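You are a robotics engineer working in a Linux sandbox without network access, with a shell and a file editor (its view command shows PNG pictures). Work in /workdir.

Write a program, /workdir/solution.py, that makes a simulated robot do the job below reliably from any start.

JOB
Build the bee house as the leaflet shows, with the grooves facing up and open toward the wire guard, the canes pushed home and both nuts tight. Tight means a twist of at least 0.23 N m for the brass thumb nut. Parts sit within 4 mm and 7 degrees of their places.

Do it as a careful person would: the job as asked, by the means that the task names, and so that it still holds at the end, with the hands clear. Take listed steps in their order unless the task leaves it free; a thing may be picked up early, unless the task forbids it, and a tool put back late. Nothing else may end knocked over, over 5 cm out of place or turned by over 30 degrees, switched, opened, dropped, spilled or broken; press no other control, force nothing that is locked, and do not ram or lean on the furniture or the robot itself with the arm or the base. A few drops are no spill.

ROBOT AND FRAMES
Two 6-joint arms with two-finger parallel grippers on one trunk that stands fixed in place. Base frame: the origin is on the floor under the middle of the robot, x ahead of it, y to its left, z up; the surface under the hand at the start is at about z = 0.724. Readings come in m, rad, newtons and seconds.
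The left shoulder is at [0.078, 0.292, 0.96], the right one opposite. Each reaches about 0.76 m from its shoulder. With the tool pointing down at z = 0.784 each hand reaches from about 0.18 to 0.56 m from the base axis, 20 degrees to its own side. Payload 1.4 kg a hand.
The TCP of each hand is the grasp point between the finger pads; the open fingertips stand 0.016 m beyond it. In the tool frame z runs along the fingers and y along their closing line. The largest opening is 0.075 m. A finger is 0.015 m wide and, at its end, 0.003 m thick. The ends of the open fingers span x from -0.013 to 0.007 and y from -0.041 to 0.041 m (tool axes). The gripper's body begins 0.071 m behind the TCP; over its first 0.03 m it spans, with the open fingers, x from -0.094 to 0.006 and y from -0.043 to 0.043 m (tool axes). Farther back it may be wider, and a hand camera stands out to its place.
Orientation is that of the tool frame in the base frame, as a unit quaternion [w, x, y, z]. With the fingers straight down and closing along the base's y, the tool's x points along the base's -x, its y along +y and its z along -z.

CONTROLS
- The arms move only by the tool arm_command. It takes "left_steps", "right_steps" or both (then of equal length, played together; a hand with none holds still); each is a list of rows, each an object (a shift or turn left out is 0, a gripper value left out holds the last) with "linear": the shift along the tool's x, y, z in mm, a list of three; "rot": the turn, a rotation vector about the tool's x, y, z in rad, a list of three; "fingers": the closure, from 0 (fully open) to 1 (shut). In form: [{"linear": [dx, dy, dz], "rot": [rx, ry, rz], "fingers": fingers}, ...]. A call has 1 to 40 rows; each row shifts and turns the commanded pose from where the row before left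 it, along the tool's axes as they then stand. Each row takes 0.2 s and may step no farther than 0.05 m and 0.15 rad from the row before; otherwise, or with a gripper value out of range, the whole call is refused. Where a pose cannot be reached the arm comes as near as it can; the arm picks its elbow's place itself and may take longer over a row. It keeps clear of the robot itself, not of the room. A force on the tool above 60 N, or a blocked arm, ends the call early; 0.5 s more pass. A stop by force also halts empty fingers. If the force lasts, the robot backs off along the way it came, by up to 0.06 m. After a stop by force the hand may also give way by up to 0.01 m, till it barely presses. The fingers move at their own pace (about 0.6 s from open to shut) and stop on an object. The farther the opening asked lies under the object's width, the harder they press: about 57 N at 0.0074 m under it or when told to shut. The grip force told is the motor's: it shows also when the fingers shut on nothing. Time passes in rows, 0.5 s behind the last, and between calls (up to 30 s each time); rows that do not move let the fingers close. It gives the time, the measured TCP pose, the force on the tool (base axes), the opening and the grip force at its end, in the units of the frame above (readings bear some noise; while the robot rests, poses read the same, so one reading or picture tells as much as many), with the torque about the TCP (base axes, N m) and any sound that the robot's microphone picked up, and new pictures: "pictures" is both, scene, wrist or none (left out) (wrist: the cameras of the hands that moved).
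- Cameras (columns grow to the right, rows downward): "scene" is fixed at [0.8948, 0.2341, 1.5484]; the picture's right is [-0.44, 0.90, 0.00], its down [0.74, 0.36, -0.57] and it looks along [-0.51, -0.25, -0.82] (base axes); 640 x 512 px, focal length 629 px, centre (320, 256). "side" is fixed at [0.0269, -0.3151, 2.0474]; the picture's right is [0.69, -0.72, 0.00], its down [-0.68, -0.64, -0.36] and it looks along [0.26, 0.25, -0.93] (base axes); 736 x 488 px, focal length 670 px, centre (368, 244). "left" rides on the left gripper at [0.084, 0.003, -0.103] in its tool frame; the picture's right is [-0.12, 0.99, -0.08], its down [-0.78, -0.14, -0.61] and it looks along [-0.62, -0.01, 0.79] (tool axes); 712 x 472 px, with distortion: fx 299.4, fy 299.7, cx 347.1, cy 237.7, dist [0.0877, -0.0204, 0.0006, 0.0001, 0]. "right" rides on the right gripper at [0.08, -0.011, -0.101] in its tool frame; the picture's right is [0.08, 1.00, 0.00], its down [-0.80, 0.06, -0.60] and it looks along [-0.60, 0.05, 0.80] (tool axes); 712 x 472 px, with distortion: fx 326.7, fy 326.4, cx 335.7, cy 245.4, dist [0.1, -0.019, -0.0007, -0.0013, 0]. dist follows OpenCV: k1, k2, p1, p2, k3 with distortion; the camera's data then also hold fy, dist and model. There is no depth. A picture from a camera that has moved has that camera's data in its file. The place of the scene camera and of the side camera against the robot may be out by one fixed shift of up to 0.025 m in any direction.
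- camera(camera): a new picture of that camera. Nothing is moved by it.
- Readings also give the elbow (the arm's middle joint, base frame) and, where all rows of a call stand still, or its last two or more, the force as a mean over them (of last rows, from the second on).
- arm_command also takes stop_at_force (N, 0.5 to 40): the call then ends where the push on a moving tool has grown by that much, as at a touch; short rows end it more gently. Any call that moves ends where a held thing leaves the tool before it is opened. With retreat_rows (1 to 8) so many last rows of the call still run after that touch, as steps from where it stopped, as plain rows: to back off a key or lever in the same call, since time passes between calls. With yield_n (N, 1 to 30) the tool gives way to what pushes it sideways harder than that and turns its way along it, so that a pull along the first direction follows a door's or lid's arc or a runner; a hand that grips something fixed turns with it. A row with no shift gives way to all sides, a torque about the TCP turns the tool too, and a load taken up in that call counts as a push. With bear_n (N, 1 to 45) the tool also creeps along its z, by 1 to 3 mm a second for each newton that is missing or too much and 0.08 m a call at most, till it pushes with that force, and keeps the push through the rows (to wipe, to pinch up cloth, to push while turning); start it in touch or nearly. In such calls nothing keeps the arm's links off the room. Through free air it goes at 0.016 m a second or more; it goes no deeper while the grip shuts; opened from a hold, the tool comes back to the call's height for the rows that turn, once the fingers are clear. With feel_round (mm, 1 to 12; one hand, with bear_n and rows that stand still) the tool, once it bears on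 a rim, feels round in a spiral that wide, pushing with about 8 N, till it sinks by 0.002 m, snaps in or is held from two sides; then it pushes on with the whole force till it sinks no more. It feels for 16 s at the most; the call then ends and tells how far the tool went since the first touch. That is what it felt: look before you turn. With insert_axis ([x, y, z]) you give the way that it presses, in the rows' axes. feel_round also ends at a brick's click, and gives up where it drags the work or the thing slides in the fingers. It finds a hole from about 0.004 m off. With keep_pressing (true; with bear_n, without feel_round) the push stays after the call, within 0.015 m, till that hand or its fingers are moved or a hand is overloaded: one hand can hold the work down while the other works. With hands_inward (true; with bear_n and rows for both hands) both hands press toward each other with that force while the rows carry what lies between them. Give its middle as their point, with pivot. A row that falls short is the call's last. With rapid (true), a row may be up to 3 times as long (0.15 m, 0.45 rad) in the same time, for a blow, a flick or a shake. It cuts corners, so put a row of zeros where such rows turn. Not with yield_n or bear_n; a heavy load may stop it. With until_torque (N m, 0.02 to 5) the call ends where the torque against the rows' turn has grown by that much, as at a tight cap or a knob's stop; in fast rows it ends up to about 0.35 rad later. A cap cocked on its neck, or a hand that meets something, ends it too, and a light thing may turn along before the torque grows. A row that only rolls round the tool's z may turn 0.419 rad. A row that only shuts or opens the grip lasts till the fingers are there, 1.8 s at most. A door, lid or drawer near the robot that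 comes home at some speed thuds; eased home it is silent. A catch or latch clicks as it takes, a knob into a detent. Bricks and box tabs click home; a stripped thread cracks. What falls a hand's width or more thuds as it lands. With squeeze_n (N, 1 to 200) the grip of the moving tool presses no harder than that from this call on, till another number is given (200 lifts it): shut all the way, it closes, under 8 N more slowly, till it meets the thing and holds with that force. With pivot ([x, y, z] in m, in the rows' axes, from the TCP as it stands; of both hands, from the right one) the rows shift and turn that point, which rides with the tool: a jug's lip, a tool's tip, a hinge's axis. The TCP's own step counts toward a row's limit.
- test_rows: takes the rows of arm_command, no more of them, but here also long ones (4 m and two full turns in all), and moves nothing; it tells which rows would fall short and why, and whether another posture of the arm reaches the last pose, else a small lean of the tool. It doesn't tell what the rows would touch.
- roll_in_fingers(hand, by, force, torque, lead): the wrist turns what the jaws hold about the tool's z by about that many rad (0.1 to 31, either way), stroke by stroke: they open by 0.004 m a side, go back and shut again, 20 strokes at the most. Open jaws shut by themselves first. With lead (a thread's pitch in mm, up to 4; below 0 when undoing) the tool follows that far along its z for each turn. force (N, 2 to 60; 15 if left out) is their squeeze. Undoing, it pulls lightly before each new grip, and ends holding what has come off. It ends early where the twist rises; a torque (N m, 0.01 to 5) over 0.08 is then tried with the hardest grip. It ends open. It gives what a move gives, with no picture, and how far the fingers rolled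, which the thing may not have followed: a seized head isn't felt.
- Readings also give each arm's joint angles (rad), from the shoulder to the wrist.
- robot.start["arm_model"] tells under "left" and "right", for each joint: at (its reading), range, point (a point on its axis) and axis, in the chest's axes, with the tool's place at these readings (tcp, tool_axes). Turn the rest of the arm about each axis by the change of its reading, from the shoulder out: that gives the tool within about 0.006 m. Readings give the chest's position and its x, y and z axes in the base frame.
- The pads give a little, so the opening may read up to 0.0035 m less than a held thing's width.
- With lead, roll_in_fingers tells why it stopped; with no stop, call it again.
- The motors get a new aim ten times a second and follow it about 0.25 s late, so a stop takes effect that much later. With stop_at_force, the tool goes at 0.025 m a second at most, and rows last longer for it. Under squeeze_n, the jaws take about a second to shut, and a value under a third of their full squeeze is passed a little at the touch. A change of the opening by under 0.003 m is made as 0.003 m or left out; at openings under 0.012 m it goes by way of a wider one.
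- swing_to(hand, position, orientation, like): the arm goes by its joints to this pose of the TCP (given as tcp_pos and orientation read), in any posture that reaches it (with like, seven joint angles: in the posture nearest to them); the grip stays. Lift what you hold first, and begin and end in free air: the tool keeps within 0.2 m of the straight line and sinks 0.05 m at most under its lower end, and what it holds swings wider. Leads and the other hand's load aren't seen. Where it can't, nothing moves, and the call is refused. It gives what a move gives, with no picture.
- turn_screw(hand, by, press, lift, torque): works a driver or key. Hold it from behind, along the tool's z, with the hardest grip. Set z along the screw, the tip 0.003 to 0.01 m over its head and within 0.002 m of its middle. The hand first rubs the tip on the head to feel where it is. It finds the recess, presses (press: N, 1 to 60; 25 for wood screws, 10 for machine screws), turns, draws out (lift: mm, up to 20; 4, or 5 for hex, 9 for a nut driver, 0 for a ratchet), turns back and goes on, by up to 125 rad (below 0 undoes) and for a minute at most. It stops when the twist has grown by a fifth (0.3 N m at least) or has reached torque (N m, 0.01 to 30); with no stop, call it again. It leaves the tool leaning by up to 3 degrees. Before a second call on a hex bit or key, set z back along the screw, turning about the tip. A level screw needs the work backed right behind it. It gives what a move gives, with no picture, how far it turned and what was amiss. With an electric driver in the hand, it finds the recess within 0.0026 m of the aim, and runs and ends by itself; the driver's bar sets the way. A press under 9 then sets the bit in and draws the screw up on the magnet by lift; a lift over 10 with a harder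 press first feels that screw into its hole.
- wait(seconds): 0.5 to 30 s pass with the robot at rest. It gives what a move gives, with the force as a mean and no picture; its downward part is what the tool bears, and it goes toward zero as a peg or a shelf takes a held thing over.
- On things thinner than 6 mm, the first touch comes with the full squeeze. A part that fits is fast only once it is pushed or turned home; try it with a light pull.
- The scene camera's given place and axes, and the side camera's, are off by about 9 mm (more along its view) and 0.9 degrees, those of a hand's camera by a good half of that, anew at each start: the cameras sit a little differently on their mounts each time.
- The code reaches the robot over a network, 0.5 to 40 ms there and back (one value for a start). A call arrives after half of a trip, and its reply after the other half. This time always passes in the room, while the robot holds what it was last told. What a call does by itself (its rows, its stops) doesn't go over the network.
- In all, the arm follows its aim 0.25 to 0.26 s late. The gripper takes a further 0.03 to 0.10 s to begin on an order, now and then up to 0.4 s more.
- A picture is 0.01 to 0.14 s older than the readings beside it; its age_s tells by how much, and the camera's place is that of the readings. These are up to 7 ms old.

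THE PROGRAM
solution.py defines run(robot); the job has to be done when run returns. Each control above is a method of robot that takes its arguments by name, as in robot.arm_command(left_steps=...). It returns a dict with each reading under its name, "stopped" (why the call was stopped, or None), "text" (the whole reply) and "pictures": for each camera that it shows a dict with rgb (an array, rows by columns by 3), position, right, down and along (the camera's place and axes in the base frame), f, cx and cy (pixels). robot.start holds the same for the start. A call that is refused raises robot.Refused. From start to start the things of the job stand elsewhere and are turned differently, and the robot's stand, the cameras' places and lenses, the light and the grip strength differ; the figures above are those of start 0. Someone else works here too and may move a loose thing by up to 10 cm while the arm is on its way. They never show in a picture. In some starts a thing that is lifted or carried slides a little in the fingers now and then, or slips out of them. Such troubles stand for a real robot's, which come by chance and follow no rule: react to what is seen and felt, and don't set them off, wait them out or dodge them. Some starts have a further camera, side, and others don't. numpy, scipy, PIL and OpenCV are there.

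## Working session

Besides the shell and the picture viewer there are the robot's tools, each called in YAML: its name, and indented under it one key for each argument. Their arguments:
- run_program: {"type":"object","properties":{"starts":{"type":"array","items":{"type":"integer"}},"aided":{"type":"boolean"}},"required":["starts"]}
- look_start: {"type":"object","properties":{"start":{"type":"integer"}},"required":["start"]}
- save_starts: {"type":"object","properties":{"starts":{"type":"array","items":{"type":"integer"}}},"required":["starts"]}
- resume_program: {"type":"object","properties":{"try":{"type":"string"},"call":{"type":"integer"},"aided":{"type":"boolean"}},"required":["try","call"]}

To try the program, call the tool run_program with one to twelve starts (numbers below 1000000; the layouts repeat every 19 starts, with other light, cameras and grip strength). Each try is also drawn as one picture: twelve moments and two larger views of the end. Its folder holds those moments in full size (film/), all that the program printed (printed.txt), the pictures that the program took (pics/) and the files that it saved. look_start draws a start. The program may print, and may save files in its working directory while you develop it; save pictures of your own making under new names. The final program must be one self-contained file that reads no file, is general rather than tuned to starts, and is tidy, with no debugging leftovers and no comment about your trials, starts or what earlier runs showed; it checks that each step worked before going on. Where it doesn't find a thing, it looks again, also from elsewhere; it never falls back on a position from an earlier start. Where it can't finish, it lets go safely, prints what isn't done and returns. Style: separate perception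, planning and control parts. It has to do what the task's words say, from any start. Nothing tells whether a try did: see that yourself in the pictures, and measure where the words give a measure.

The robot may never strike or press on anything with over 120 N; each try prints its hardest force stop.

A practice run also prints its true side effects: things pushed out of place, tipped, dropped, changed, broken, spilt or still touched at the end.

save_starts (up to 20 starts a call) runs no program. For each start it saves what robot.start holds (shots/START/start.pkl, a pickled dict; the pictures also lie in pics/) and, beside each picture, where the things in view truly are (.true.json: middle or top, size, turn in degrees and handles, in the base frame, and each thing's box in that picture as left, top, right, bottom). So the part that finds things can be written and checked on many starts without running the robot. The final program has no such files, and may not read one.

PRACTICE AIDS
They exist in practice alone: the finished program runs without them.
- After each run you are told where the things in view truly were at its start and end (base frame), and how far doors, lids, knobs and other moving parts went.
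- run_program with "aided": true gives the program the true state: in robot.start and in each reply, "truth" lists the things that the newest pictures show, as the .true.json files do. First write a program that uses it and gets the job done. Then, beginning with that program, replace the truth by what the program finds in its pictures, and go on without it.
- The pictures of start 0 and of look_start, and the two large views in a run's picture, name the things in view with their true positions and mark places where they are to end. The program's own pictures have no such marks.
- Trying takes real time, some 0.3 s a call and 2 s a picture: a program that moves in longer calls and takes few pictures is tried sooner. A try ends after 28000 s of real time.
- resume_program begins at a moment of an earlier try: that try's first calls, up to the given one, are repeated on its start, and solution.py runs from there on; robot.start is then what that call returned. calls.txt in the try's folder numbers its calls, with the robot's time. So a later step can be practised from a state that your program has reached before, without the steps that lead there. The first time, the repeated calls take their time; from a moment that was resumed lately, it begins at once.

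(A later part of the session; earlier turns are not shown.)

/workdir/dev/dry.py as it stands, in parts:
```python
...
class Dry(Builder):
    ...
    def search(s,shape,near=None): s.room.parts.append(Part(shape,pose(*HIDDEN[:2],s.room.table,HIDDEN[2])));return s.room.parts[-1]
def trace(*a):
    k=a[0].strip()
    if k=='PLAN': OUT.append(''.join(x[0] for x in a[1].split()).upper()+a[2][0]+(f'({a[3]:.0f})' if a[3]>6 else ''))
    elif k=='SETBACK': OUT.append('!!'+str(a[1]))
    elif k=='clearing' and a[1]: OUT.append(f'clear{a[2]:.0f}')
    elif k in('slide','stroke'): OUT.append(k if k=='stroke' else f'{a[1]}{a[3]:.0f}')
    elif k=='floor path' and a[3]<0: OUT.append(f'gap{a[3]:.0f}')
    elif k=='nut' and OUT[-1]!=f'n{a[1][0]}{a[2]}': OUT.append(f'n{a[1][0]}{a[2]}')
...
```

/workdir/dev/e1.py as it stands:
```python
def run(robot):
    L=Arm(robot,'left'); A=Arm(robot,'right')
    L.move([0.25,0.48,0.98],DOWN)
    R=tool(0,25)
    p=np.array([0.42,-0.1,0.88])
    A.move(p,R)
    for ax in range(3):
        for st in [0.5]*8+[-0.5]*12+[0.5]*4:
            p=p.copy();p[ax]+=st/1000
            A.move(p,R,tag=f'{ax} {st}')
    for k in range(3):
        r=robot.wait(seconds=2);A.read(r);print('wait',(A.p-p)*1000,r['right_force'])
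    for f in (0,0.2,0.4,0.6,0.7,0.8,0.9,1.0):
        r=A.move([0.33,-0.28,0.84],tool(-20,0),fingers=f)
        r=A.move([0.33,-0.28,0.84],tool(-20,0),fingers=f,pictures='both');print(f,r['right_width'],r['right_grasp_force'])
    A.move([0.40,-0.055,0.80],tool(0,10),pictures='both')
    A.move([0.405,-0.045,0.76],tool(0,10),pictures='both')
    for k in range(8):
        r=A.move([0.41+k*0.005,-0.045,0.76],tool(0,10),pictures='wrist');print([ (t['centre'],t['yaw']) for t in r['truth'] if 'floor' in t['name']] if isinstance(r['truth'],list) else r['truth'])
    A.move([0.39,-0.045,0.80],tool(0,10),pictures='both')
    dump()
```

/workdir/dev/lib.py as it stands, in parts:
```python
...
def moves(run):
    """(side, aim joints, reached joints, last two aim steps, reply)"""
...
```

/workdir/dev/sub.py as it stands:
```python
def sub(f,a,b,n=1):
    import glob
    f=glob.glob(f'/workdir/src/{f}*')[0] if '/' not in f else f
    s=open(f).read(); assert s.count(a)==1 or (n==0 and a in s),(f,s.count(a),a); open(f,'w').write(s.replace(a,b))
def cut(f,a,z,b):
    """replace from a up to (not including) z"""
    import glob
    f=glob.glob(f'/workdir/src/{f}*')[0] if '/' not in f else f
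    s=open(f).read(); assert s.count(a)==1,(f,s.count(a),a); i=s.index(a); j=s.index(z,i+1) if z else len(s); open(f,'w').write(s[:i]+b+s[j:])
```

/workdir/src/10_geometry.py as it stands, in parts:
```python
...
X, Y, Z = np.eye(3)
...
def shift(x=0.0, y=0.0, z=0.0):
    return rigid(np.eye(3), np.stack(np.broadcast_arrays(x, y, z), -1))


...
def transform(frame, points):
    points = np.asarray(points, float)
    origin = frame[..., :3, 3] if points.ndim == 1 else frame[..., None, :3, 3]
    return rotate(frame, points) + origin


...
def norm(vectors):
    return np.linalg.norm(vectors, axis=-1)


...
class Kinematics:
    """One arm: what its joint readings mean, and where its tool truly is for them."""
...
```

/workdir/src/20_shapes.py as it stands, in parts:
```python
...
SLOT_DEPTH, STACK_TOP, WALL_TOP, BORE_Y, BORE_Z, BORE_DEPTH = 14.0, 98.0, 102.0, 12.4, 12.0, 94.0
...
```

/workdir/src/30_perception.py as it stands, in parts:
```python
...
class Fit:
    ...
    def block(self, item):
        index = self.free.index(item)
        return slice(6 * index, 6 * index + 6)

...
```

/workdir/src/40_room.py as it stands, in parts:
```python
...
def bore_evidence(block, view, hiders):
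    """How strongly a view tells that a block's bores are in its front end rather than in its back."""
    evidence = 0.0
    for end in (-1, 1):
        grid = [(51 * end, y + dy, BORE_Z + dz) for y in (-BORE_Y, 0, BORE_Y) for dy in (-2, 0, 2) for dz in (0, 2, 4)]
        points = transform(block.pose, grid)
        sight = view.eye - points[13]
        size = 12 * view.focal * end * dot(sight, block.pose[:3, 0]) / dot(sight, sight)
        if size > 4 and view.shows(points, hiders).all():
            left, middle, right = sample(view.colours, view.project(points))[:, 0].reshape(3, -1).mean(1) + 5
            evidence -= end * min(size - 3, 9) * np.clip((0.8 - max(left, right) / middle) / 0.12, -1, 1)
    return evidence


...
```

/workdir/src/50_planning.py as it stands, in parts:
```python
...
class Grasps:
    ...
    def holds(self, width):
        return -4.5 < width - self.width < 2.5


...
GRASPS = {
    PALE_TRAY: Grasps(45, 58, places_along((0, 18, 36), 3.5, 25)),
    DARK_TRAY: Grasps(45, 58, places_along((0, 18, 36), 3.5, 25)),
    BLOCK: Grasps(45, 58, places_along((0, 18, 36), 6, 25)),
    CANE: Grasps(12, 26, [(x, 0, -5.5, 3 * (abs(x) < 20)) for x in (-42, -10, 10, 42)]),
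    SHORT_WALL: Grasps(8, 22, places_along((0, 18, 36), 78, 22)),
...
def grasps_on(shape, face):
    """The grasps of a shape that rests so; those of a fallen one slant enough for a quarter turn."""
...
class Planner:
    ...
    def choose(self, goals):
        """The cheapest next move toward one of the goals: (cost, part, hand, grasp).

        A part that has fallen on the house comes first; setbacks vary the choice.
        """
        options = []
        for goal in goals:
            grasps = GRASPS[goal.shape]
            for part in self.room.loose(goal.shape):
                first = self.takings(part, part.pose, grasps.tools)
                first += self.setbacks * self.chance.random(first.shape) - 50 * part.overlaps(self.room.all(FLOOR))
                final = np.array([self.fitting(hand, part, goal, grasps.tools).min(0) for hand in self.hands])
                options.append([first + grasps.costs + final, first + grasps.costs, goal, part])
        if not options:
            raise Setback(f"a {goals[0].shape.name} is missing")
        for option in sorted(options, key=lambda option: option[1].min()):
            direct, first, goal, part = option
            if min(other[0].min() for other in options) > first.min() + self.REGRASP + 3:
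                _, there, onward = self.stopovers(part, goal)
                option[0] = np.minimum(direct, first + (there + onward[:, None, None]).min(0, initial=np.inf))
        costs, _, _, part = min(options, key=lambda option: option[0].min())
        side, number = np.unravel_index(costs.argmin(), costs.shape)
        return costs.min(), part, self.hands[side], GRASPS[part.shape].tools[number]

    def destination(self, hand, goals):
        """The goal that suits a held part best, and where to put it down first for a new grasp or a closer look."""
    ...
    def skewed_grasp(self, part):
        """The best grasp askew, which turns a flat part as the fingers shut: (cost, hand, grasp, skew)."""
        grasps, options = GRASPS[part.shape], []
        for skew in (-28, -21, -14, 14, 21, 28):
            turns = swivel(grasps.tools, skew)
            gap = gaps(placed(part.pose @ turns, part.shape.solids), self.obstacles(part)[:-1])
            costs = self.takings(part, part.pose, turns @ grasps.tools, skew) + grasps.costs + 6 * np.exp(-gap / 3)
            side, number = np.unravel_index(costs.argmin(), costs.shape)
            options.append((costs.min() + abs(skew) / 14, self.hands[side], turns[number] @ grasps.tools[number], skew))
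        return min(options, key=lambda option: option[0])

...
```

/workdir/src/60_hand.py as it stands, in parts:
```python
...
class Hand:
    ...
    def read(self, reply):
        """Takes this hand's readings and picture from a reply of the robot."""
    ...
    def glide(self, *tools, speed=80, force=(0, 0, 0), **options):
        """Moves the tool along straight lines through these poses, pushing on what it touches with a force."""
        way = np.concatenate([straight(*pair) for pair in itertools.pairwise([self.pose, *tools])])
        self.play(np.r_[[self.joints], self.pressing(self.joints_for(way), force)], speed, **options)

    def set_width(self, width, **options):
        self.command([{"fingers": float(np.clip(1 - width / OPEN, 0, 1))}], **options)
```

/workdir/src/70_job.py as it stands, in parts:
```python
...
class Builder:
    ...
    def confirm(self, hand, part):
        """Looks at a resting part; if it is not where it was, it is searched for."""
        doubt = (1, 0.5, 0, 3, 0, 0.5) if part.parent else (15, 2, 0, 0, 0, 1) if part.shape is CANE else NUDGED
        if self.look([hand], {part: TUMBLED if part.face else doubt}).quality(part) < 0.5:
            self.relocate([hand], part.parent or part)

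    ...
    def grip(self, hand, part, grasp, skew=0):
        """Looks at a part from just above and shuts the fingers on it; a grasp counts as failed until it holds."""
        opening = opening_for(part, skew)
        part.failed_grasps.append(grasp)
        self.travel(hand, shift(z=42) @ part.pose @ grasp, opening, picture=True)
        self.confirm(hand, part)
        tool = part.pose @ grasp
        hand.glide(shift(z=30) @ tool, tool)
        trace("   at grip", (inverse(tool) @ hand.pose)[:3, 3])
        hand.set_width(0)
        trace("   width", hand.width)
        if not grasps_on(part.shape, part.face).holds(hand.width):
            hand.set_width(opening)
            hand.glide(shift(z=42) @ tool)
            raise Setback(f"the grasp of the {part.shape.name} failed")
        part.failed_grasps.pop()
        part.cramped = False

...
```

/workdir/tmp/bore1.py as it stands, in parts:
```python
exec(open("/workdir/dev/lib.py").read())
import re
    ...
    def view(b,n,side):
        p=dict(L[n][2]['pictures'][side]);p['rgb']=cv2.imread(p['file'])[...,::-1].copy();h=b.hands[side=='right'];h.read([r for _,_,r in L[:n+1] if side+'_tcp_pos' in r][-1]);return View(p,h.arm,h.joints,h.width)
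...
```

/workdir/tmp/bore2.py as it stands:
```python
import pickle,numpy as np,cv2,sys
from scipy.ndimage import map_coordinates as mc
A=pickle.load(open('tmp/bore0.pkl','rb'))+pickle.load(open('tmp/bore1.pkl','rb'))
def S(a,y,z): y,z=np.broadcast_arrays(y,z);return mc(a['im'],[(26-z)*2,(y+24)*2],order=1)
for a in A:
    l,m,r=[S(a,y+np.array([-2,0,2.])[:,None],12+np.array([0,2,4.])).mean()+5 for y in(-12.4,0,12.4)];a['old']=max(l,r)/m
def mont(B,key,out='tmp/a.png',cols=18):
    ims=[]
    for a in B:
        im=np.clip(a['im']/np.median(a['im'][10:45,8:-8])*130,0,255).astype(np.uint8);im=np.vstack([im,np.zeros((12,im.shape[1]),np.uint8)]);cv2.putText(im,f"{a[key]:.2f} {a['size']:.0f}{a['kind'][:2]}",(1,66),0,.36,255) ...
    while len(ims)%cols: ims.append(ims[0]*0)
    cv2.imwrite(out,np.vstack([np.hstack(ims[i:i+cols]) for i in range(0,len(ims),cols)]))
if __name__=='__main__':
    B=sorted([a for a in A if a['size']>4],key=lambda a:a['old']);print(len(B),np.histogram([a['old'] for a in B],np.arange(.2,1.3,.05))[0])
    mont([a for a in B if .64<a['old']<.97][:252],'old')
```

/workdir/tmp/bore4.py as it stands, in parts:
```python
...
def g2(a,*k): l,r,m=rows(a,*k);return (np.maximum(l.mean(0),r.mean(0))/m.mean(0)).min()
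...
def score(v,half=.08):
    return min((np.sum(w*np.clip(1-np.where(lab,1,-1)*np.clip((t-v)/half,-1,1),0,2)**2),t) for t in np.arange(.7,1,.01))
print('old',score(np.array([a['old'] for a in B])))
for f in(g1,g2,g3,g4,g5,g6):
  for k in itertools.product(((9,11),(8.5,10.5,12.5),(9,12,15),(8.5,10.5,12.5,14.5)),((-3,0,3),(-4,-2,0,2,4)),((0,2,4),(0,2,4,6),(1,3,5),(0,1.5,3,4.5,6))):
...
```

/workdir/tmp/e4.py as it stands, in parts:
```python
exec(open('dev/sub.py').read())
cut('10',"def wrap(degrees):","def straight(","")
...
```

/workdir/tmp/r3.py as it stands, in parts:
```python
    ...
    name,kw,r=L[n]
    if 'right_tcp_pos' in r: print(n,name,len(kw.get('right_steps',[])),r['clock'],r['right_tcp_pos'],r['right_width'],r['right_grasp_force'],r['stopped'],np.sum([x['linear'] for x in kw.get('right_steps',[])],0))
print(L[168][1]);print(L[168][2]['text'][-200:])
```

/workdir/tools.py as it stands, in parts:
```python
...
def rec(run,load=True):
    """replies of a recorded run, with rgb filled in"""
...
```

View /workdir/tmp/a.png

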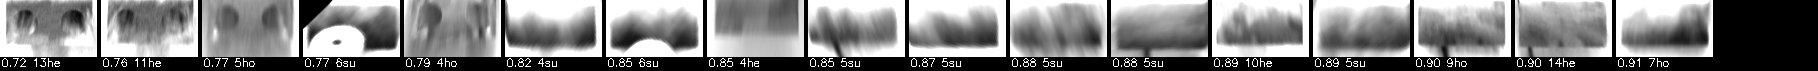

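```bash
cd /workdir && cp -r src bak/src_1105 && cat > tmp/e5.py <<'E'
exec(open('dev/sub.py').read())
sub('40','''        grid = [(51 * end, y + dy, BORE_Z + dz) for y in (-BORE_Y, 0, BORE_Y) for dy in (-2, 0, 2) for dz in (0, 2, 4)]
        points = transform(block.pose, grid)
        sight = view.eye - points[13]
''','''        grid = itertools.product((-BORE_Y, 0, BORE_Y), (-3, 0, 3), (0, 1.5, 3, 4.5, 6))
        points = transform(block.pose, [(51 * end, y + aside, BORE_Z + up) for y, aside, up in grid])
        sight = view.eye - points.mean(0)
''')
sub('40','''.reshape(3, -1).mean(1) + 5
            evidence -= end * min(size - 3, 9) * np.clip((0.8 - max(left, right) / middle) / 0.12, -1, 1)
''','''.reshape(3, 3, -1).mean(1) + 5
            darkest_row = (np.maximum(left, right) / middle).min()
            evidence -= end * min(size - 3, 9) * np.clip((0.82 - darkest_row) / 0.1, -1, 1)
''')
E
python3 tmp/e5.py; cat >> tmp/bore4.py <<'E'
v=np.array([g2(a,(9.4,12.4,15.4),(-3,0,3),(0,1.5,3,4.5,6)) for a in B]);print('chosen',score(v),np.sort(v[lab])[-6:].round(2),np.sort(v[~lab])[:8].round(2),np.sort(v[lab&(w>4)])[-3:].round(2),np.sort(v[~lab&(w>4)])[:3].round(2))
E
sed -i 's/^for f in(g1,g2,g3,g4,g5,g6)/for f in(g2,)/' tmp/bore4.py; python3 tmp/bore4.py | tail -1
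cat > tmp/t.py <<'E'
exec(open("/workdir/dev/lib.py").read())
L=tools.rec('078_start199',False)
for n in (73,74,75,76,116,117,118,119): 
    r=L[n][2];print(n,r['stopped'],r.get('right_force'),r.get('right_width'),r.get('right_joint angles'),r['text'][:160].replace('\n',' '))
E
./py tmp/t.py; ./ov 078_start199 0.44 o0073_r o0074_r o0116_r
```

```text
chosen (np.float64(6.891663673817304), np.float64(0.8200000000000001)) [0.72 0.73 0.75 0.77 0.77 0.79] [0.81 0.84 0.85 0.86 0.87 0.88 0.88 0.9 ] [0.72 0.73 0.77] [0.9  0.9  0.92]
73 None [-0.9, -1.1, 1.0] 0.0746 [0.393, 0.401, 0.0, 2.224, 0.497, 1.583, 0.253] clock: 229.3 left_tcp_pos: [0.2445, 0.3384, 0.9895] left_orientation: [0.022, -0.009, 1.0, 0.003] left_force: [-0.2, -0.9, 0.5] left_wrist_torque: [0.02, -0.02,
74 None None None None taken
75 None [-6.9, 1.0, 17.2] 0.0748 [0.361, 0.461, 0.0, 2.278, 0.384, 1.653, 0.473] clock: 232.6 left_tcp_pos: [0.2445, 0.3384, 0.9895] left_orientation: [0.022, -0.009, 1.0, 0.003] left_force: [-0.2, 0.4, 0.3] left_wrist_torque: [0.02, 0.01, 0
76 None [-7.0, -5.0, 21.1] 0.0 [0.335, 0.459, 0.0, 2.278, 0.417, 1.689, 0.478] clock: 233.8 left_tcp_pos: [0.2445, 0.3384, 0.9895] left_orientation: [0.022, -0.009, 1.0, 0.003] left_force: [0.0, 0.7, 0.5] left_mean force: [0.3, -0.31, 0.22
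116 None [-0.9, 0.6, -0.1] 0.0664 [-0.757, 0.106, 0.0, 2.665, -0.052, 1.941, 0.679] clock: 345.7 left_tcp_pos: [0.2422, 0.342, 0.9872] left_orientation: [0.021, -0.009, 1.0, 0.002] left_force: [-0.2, -0.6, 0.3] left_wrist_torque: [0.01, -0.02, 
117 None [-0.5, 8.3, 22.9] 0.0664 [-0.73, 0.271, 0.0, 2.7, -0.253, 1.957, 0.689] clock: 347.6 left_tcp_pos: [0.2422, 0.342, 0.9872] left_orientation: [0.021, -0.009, 1.0, 0.002] left_force: [0.7, -0.7, -0.3] left_wrist_torque: [0.02, 0.01, 0
118 None [0.1, -0.6, 0.6] 0.0 [-0.744, 0.326, 0.0, 2.702, -0.288, 1.946, 0.682] clock: 348.7 left_tcp_pos: [0.2422, 0.342, 0.9872] left_orientation: [0.021, -0.009, 1.0, 0.002] left_force: [0.0, -0.1, 0.0] left_mean force: [0.16, -0.23, 0.3
119 None [-0.2, 0.0, -1.0] 0.067 [-0.744, 0.325, 0.0, 2.702, -0.309, 1.932, 0.689] clock: 349.8 left_tcp_pos: [0.2422, 0.342, 0.9872] left_orientation: [0.021, -0.009, 1.0, 0.002] left_force: [1.1, 0.0, 0.6] left_mean force: [0.21, -0.17, 0.29
```

View /workdir/tmp/a.png

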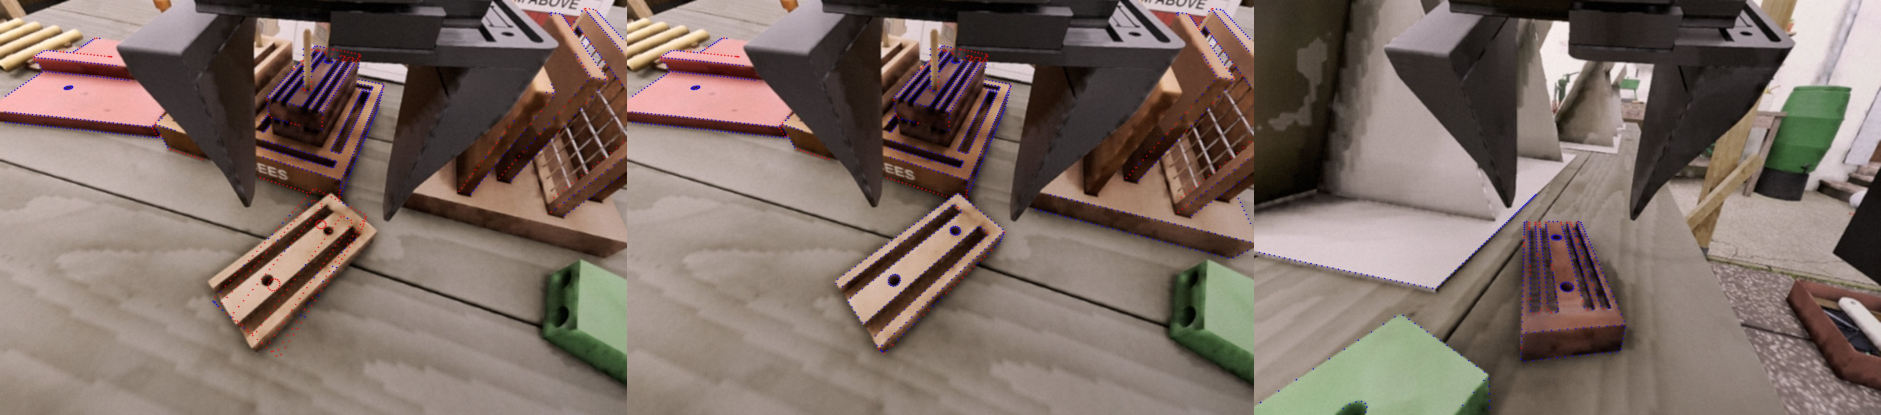

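```bash
cd /workdir && cat > tmp/t.py <<'E'
exec(open("/workdir/dev/lib.py").read())
L=tools.rec('078_start199',False)
import re
for n in (116,117,118,119,120): 
    r=L[n][2];print(n,len(L[n][1]['right_steps']),r['right_tcp_pos'],r['right_joint angles'],[l for l in r['text'].split('\n') if not re.match(r'(left_|right_|clock|chest)',l)])
print([(j['range']) for j in L[0][2]['arm_model']['right']['joints']] if 'joints' in L[0][2]['arm_model']['right'] else L[0][2]['arm_model']['right'].keys())
K=Kinematics('right');print(K.LOW,K.HIGH)
for m in moves('078_start199'):
    if m[0]=='right' and 115<=m[1]<=121: print(m[1],m[2],m[3],m[5])
E
./py tmp/t.py; sed -n '/^class Hand/,$p' src/60_hand.py
```

```text
116 25 [0.2247, -0.5029, 0.7837] [-0.757, 0.106, 0.0, 2.665, -0.052, 1.941, 0.679] ["right joints allow a turn about the tool's z of: [1.222, -0.175]"]
117 6 [0.2279, -0.4995, 0.7517] [-0.73, 0.271, 0.0, 2.7, -0.253, 1.957, 0.689] ["right joints allow a turn about the tool's z of: [1.047, -0.349]"]
118 1 [0.223, -0.4977, 0.7405] [-0.744, 0.326, 0.0, 2.702, -0.288, 1.946, 0.682] ["right joints allow a turn about the tool's z of: [1.047, -0.349]"]
119 1 [0.2293, -0.4997, 0.7417] [-0.744, 0.325, 0.0, 2.702, -0.309, 1.932, 0.689] ["right joints allow a turn about the tool's z of: [1.047, -0.349]"]
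120 6 [0.2282, -0.5032, 0.7851] [-0.752, 0.101, 0.0, 2.663, -0.056, 1.937, 0.686] ["right joints allow a turn about the tool's z of: [1.222, -0.349]"]
dict_keys(['at', 'range', 'point', 'axis', 'slides', 'tcp', 'tool_axes'])
[-2.58 -1.53  0.04 -1.53  0.04 -2.06] [3.02 2.06 3.05 1.53 3.11 2.06]
115 [0.45 0.74 1.17 1.06 1.68 0.59] [0.45 0.76 1.17 1.05 1.68 0.59] [-0.42  2.51 -4.85]
116 [-0.76  0.12  2.66 -0.06  1.94  0.67] [-0.76  0.11  2.66 -0.05  1.94  0.68] [-0.57  2.48  1.71]
117 [-0.75  0.33  2.7  -0.31  1.93  0.68] [-0.73  0.27  2.7  -0.25  1.96  0.69] [ 1.37  1.79 11.93]
118 [-0.75  0.33  2.7  -0.31  1.93  0.68] [-0.74  0.32  2.7  -0.29  1.95  0.68] [-3.53  3.59  0.73]
119 [-0.75  0.33  2.7  -0.31  1.93  0.68] [-0.74  0.32  2.7  -0.31  1.93  0.69] [2.77 1.59 1.93]
120 [-0.76  0.1   2.66 -0.06  1.94  0.68] [-0.75  0.1   2.66 -0.06  1.94  0.69] [ 0.03  3.25 -0.66]
121 [-0.72  0.07  2.73 -0.06  1.95  0.72] [-0.71  0.06  2.73 -0.06  1.95  0.73] [1.83 1.08 1.02]
class Hand:
    """One arm with its gripper: turns paths of the true tool pose into rows, and keeps the readings."""

    FRICTION = np.array([0.003, 0.007, 0.002, 0.0005, 0.0035, 0.002])
    STIFFNESS = np.array([80.0, 80, 80, 10, 10, 10])

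    def __init__(self, robot, side):
        self.robot, self.side = robot, side
        self.arm = Kinematics(side)
        self.held, self.held_width, self.drift = None, 0.0, np.eye(4)
        self.lead = np.zeros(6)
        self.read(robot.start)
        self.aim = self.wanted = self.reading
        self.arm.bracket = inverse(self.reading) @ camera_pose(robot.start["pictures"][side])
        self.view = View(robot.start["pictures"][side], self.arm, self.joints, self.width)

    def read(self, reply):
        """Takes this hand's readings and picture from a reply of the robot."""
        side = self.side
        turn = Rotation.from_quat(reply[side + "_orientation"], scalar_first=True)
        self.reading = rigid(turn.as_matrix(), 1000 * np.array(reply[side + "_tcp_pos"]))
        self.joints = self.arm.nominal_joints(self.reading)
        self.width = 1000 * reply[side + "_width"]
        self.force, self.torque = np.array(reply[side + "_force"]), reply[side + "_wrist_torque"][2]
        self.picture = (reply.get("pictures") or {}).get(side)
        self.stopped = reply.get("stopped") or "hand out of reach" in reply.get("text", "")
        if self.stopped:
            self.aim = self.reading

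    @property
    def pose(self):
        return self.drift @ self.arm.tool(self.joints)

    @property
    def load(self):
        return placed(self.held.local, self.held.shape.solids) if self.held else NO_SOLIDS

    @property
    def solids(self):
        return arm_solids(self.arm, self.joints, self.pose, self.width)

    def joints_for(self, tools):
        return self.arm.joints(inverse(self.drift) @ tools)

    def paced(self, joints, speed):
        """A path of joint angles cut into the steps of single rows, with a gentle start and end."""
        tools = self.arm.nominal_tool(joints)
        steps = untwist(inverse(tools[:-1]) @ tools[1:])
        distance = np.r_[0, np.cumsum(np.maximum(norm(steps[:, :3]), 330 * norm(steps[:, 3:])) + 1e-6)]
        clock = np.linspace(0, 1, int(7.5 * distance[-1] / speed) + 3)
        eased = distance[-1] * clock ** 2 * (3 - 2 * clock)
        return np.column_stack([np.interp(eased, distance, angles) for angles in joints.T])

    def pressing(self, joints, force):
        """The aims for the soft joints at which the fingertips push with a force."""
        return joints + self.arm.torques(joints, force) / self.STIFFNESS

    def rows(self, path):
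        """Rows along a path of joint angles, leading each joint by what its friction and the load hold back."""
        rows, self.wanted = [], self.arm.nominal_tool(path[-1])
        for before, after in itertools.pairwise(self.pressing(path, Z * (self.held.shape.weight if self.held else 0))):
            self.lead = np.clip(self.lead + 4 * (after - before), -self.FRICTION, self.FRICTION)
            target = self.arm.nominal_tool(after + self.lead)
            step = untwist(inverse(self.aim) @ target)
            count = int(max(norm(step[:3]) / 49, norm(step[3:]) / 0.148)) + 1
            for aim in self.aim @ twist(np.outer(np.arange(1, count + 1) / count, step)):
                step = untwist(inverse(self.aim) @ aim)
                rows.append({"linear": step[:3].tolist(), "rot": step[3:].tolist()})
                self.aim = twist(untwist(aim))
        return rows

    def command(self, rows, picture=False, **options):
        for start in range(0, len(rows), 40):
            last = start + 40 >= len(rows)
            self.read(self.robot.arm_command(**{self.side + "_steps": rows[start:start + 40]},
                                             pictures="wrist" if picture and last else "none", **options))
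            if self.stopped:
                raise Setback(f"the {self.side} hand was held up")

    def play(self, joints, speed=None, width=None, **options):
        """Moves along a path of joint angles; without a speed, each of its steps takes one row."""
        rows = self.rows(self.paced(joints, speed) if speed else joints) + [{"linear": [0, 0, 0]}]
        if width is not None:
            rows[0]["fingers"] = 1 - width / OPEN
        self.command(rows, **options)

    def trim(self):
        """Learns from how far off the hand has come to rest after a move through free air."""
        miss = untwist(inverse(self.wanted) @ self.reading)
        self.aim = self.aim @ twist(miss * np.clip(norm(miss[:3]) / 10, 0.35, 1))
        trace("    trim", self.side[0], (self.reading - self.wanted)[:3, 3], np.degrees(miss[3:]))

    def fly(self, joints, width, **options):
        self.drift = np.eye(4)
        self.play(joints, 220, width, **options)
        self.trim()

    def glide(self, *tools, speed=80, force=(0, 0, 0), **options):
        """Moves the tool along straight lines through these poses, pushing on what it touches with a force."""
        way = np.concatenate([straight(*pair) for pair in itertools.pairwise([self.pose, *tools])])
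        self.play(np.r_[[self.joints], self.pressing(self.joints_for(way), force)], speed, **options)

    def set_width(self, width, **options):
        self.command([{"fingers": float(np.clip(1 - width / OPEN, 0, 1))}], **options)
```

```bash
cd /workdir && cat > tmp/t.py <<'E'
import glob,re,numpy as np
n=0;Z=[]
for f in sorted(glob.glob('runs/0[5-7]*_start*/trace.txt')):
    T=open(f).read().split('\n');plan=''
    for i,l in enumerate(T):
        if re.search('PLAN|stroke|righting|slide |clearing',l): plan=l[:50]
        m=re.search(r'at grip \[(.*)\]',l)
        if m:
            v=np.array(m[1].split(),float);n+=1;Z.append(v)
            if v[2]<-3 or np.linalg.norm(v)>6: print(f[5:17],plan,v,T[i+1].split()[-1],'FAIL' if any('SETBACK' in x for x in T[i+2:i+4]) else '')
print(n,np.std(Z,0))
E
python3 tmp/t.py
```

```text
050_start62/ 137 clearing 78 7.06 [ 13.8    0.44 -17.8 ] 0.00 FAIL
050_start62/ 142 clearing 71 17.06 [ 13.1   -0.83 -16.8 ] 0.00 FAIL
050_start62/ 147 clearing 18 27.05 [ 13.9    0.11 -17.8 ] 0.00 FAIL
050_start62/ 152 clearing 47 37.05 [ 13.7    0.39 -18.  ] 0.00 FAIL
050_start62/ 157 clearing 57 47.05 [ 12.3    0.75 -17.9 ] 0.00 FAIL
050_start62/ 162 clearing 16 57.05 [ 12.1   -0.46 -17.  ] 0.00 FAIL
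050_start62/ 167 clearing 3 67.06 [ 12.7   -0.08 -17.1 ] 0.00 FAIL
050_start62/ 172 clearing 20 77.05 [ 13.6   -0.18 -16.9 ] 0.00 FAIL
057_start129 300 PLAN nut right 0.25 [286.8 107.9 -52.3] [0.00  [ 1.7 -2.2 -3.6] 21.60 
059_start152 32 PLAN pale tray right 6.71 [304.2 152.1 165.3] [ [-1.2 -2.9 -6.2] 43.70 
063_start154 80 PLAN pale tray right 8.72 [309.0 64.4 -165.6] [ [-0.1  -0.62 -3.1 ] 44.10 
069_start173 273 PLAN cane right 2.38 [337.3 72.0 41.8] [-45.1  [ -5.6   3.  -17.4] 0.00 FAIL
078_start199 72 slide pick 10.50 3.38 right 28 [290.4 -192.8 74 [ -3.1  -6.7 -14.8] 0.00 FAIL
078_start199 115 slide pick inf 1.77 right -14 [225.6 -497.4 74 [-2.9   0.35 -9.8 ] 0.00 FAIL
078_start200 166 stroke right [-39.1 34.5 76.9 -0.00 20.0 0.00] [ -8.4   2.5 -34.6] 0.00 FAIL
2042 [1.27124938 1.01176561 1.67424242]
```

```bash
cd /workdir && ./tr 078_start200 | grep -v "worth" | awk '$1>=164 && $1<=178' | cut -c1-200; grep -n "^GRASPS" -A16 src/50_planning.py; grep -n "def holds" -A3 src/50_planning.py; ls runs/078_start200/o016[6-9]* runs/078_start200/o017[0-3]*
```

```text
164    release -0.50 0.16 [0.12 0.28 0.00] [0.00 0.70 0.80]
166     look r [-1.00 2.2 -1.1] *flor:0.91/136 *cack:0.92/134 roof:0.89/321 cack:0.89/148 shll:0.79/123
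166    placed 0.92 [-0.29 -0.10 0.07 -0.08 -0.08 0.11]
166 clearing 0 0.02
166 clearing 0 8.32
166 floor path 0.44 [403.9 -40.1 3.2 403.9 -40.1 3.2 403.9 -40.1 3.2 417.4 -30.8 -0.39] 14.23
166 stroke right [-39.1 34.5 76.9 -0.00 20.0 0.00] 36
167     trim r [-3.2 0.88 -2.4] [0.20 -0.04 -0.11]
167     look r [-1.1 2.2 -0.37] *flor:0.90/306 roof:0.90/367 cack:0.87/119 cack:0.84/90 shll:0.82/120
168    at grip [-8.4 2.5 -34.6]
169    width 0.00
171 SETBACK the grasp of the floor failed
171 clearing 0 0.02
171 clearing 0 8.32
171 floor path 0.44 [404.3 -40.3 3.2 404.3 -40.3 3.2 404.3 -40.3 3.2 418.5 -34.3 -0.10] 16.00
171 stroke right [-39.1 34.5 76.9 -0.00 20.0 0.00] 36
172     trim r [0.77 -1.1 -0.02] [0.10 -0.16 -0.00]
172     look r [-0.05 2.4 0.42] *flor:0.92/290 roof:0.90/373 cack:0.89/121 cack:0.85/94 shll:0.81/121
173    at grip [1.1 -0.36 0.06]
174    width 44.50
175    dragged [-6.1 -3.4 3.8] [0.00 0.00 0.00] [13.3 4.2 -0.00]
176    dragged [-5.7 -1.6 3.1] [2.3 0.71 0.00] [11.4 3.2 -0.00]
177    dragged [-6.2 -0.30 1.2] [4.2 1.2 0.00] [0.92 -1.0 -0.00]
127:GRASPS = {
128-    PALE_TRAY: Grasps(45, 58, places_along((0, 18, 36), 3.5, 25)),
129-    DARK_TRAY: Grasps(45, 58, places_along((0, 18, 36), 3.5, 25)),
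130-    BLOCK: Grasps(45, 58, places_along((0, 18, 36), 6, 25)),
131-    CANE: Grasps(12, 26, [(x, 0, -5.5, 3 * (abs(x) < 20)) for x in (-42, -10, 10, 42)]),
132-    SHORT_WALL: Grasps(8, 22, places_along((0, 18, 36), 78, 22)),
133-    LONG_WALL: Grasps(8, 22, places_along((0, 20, 40), 81, 22)),
134-    GUARD: Grasps(8, 22, places_along((0, 20, 40), 78, 22)),
135-    ROOF: Grasps(17.2, 36, [(x - 5, 0, 14.5, (x / 18) ** 2) for x in (-30, -15, 0, 15, 30)]),
136-    NUT: Grasps(23.6, 40, [(0, 0, 13.5, 0)], range(0, 360, 10), (-42, -35, -25, -12, 0, 20, 40, 50, 56)),
137-    FLOOR: Grasps(45, 53, [(x, y, z, z / 12 - 5) for x in (-36, 36) for y in (-ROD_Y, ROD_Y) for z in (60, 76)]),
138-}
139-
140-
141-def grasps_on(shape, face):
142-    """The grasps of a shape that rests so; those of a fallen one slant enough for a quarter turn."""
143-    if not face:
119:    def holds(self, width):
120-        return -4.5 < width - self.width < 2.5
121-
122-
runs/078_start200/o0166_r.jpg
runs/078_start200/o0167_r.jpg
runs/078_start200/o0172_r.jpg
```

```bash
cd /workdir && cat > tmp/e6.py <<'E'
exec(open('dev/sub.py').read())
sub('70','''        hand.set_width(0)
        trace("   width", hand.width)
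        if not grasps_on(part.shape, part.face).holds(hand.width):
            hand.set_width(opening)
            hand.glide(shift(z=42) @ tool)
''','''        if is_down := (hand.pose - tool)[2, 3] < 8:
            hand.set_width(0)
        trace("   width", hand.width)
        if not (is_down and grasps_on(part.shape, part.face).holds(hand.width)):
            hand.set_width(opening)
            hand.glide(shift(z=42) @ tool, picture=True)
            self.confirm(hand, part)
''')
sub('50','''        grasps, options = GRASPS[part.shape], []
        for skew in (-28''','''        grasps, distrust, options = GRASPS[part.shape], 2 * len(part.failed_grasps), []
        for skew in (-28''')
sub('50','''            side, number = np.unravel_index(costs.argmin(), costs.shape)
            options.append((costs.min() + abs(skew) / 14, self.hands[side], turns[number] @ grasps.tools[number], skew))
''','''            side, number = np.unravel_index(costs.argmin(), costs.shape)
            cost = costs.min() + abs(skew) / 14 + distrust
            options.append((cost, self.hands[side], turns[number] @ grasps.tools[number], skew))
''')
E
python3 tmp/e6.py && ./mk && python3 tmp/lint.py | head -8 | cut -c1-150; ./dry 9 4; ./mk full
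```

```text
2470 solution.py
nodoc floor_shape 12
nodoc layer_shape 13
nodoc nut_shape 10
lines>120 0 max 120
['# Geometry: poses and the kinematics of the arms', '# The errors, six of each: joint offsets, joint sag per N m, twist of the shoulder, twist of the
4 OK 336 71s PTr DTr PTr DTr PTr DTr(9) DTr CBr CBl(8) CBr strokex2 @415,-116,-9 Clx2 Cl(6) Cl(7) stroke @375,-33,-1 SWrx3 WGr LWr Rr Nl Nl(14) Nr nl30 nr30 nl30
9 OK 348 125s DTr PTr DTr PTr(9) PTr DTr(15) DTr PTl(inf) shove6 PTr(9) PTr CBr CBl(9) CBr @426,-123,-7 Clx4 stroke @364,-132,-13 SWrx3 WGr LWr Rr Nl(7) Nr Nl(8) Nr nr30 nr31
2569 solution.py
```

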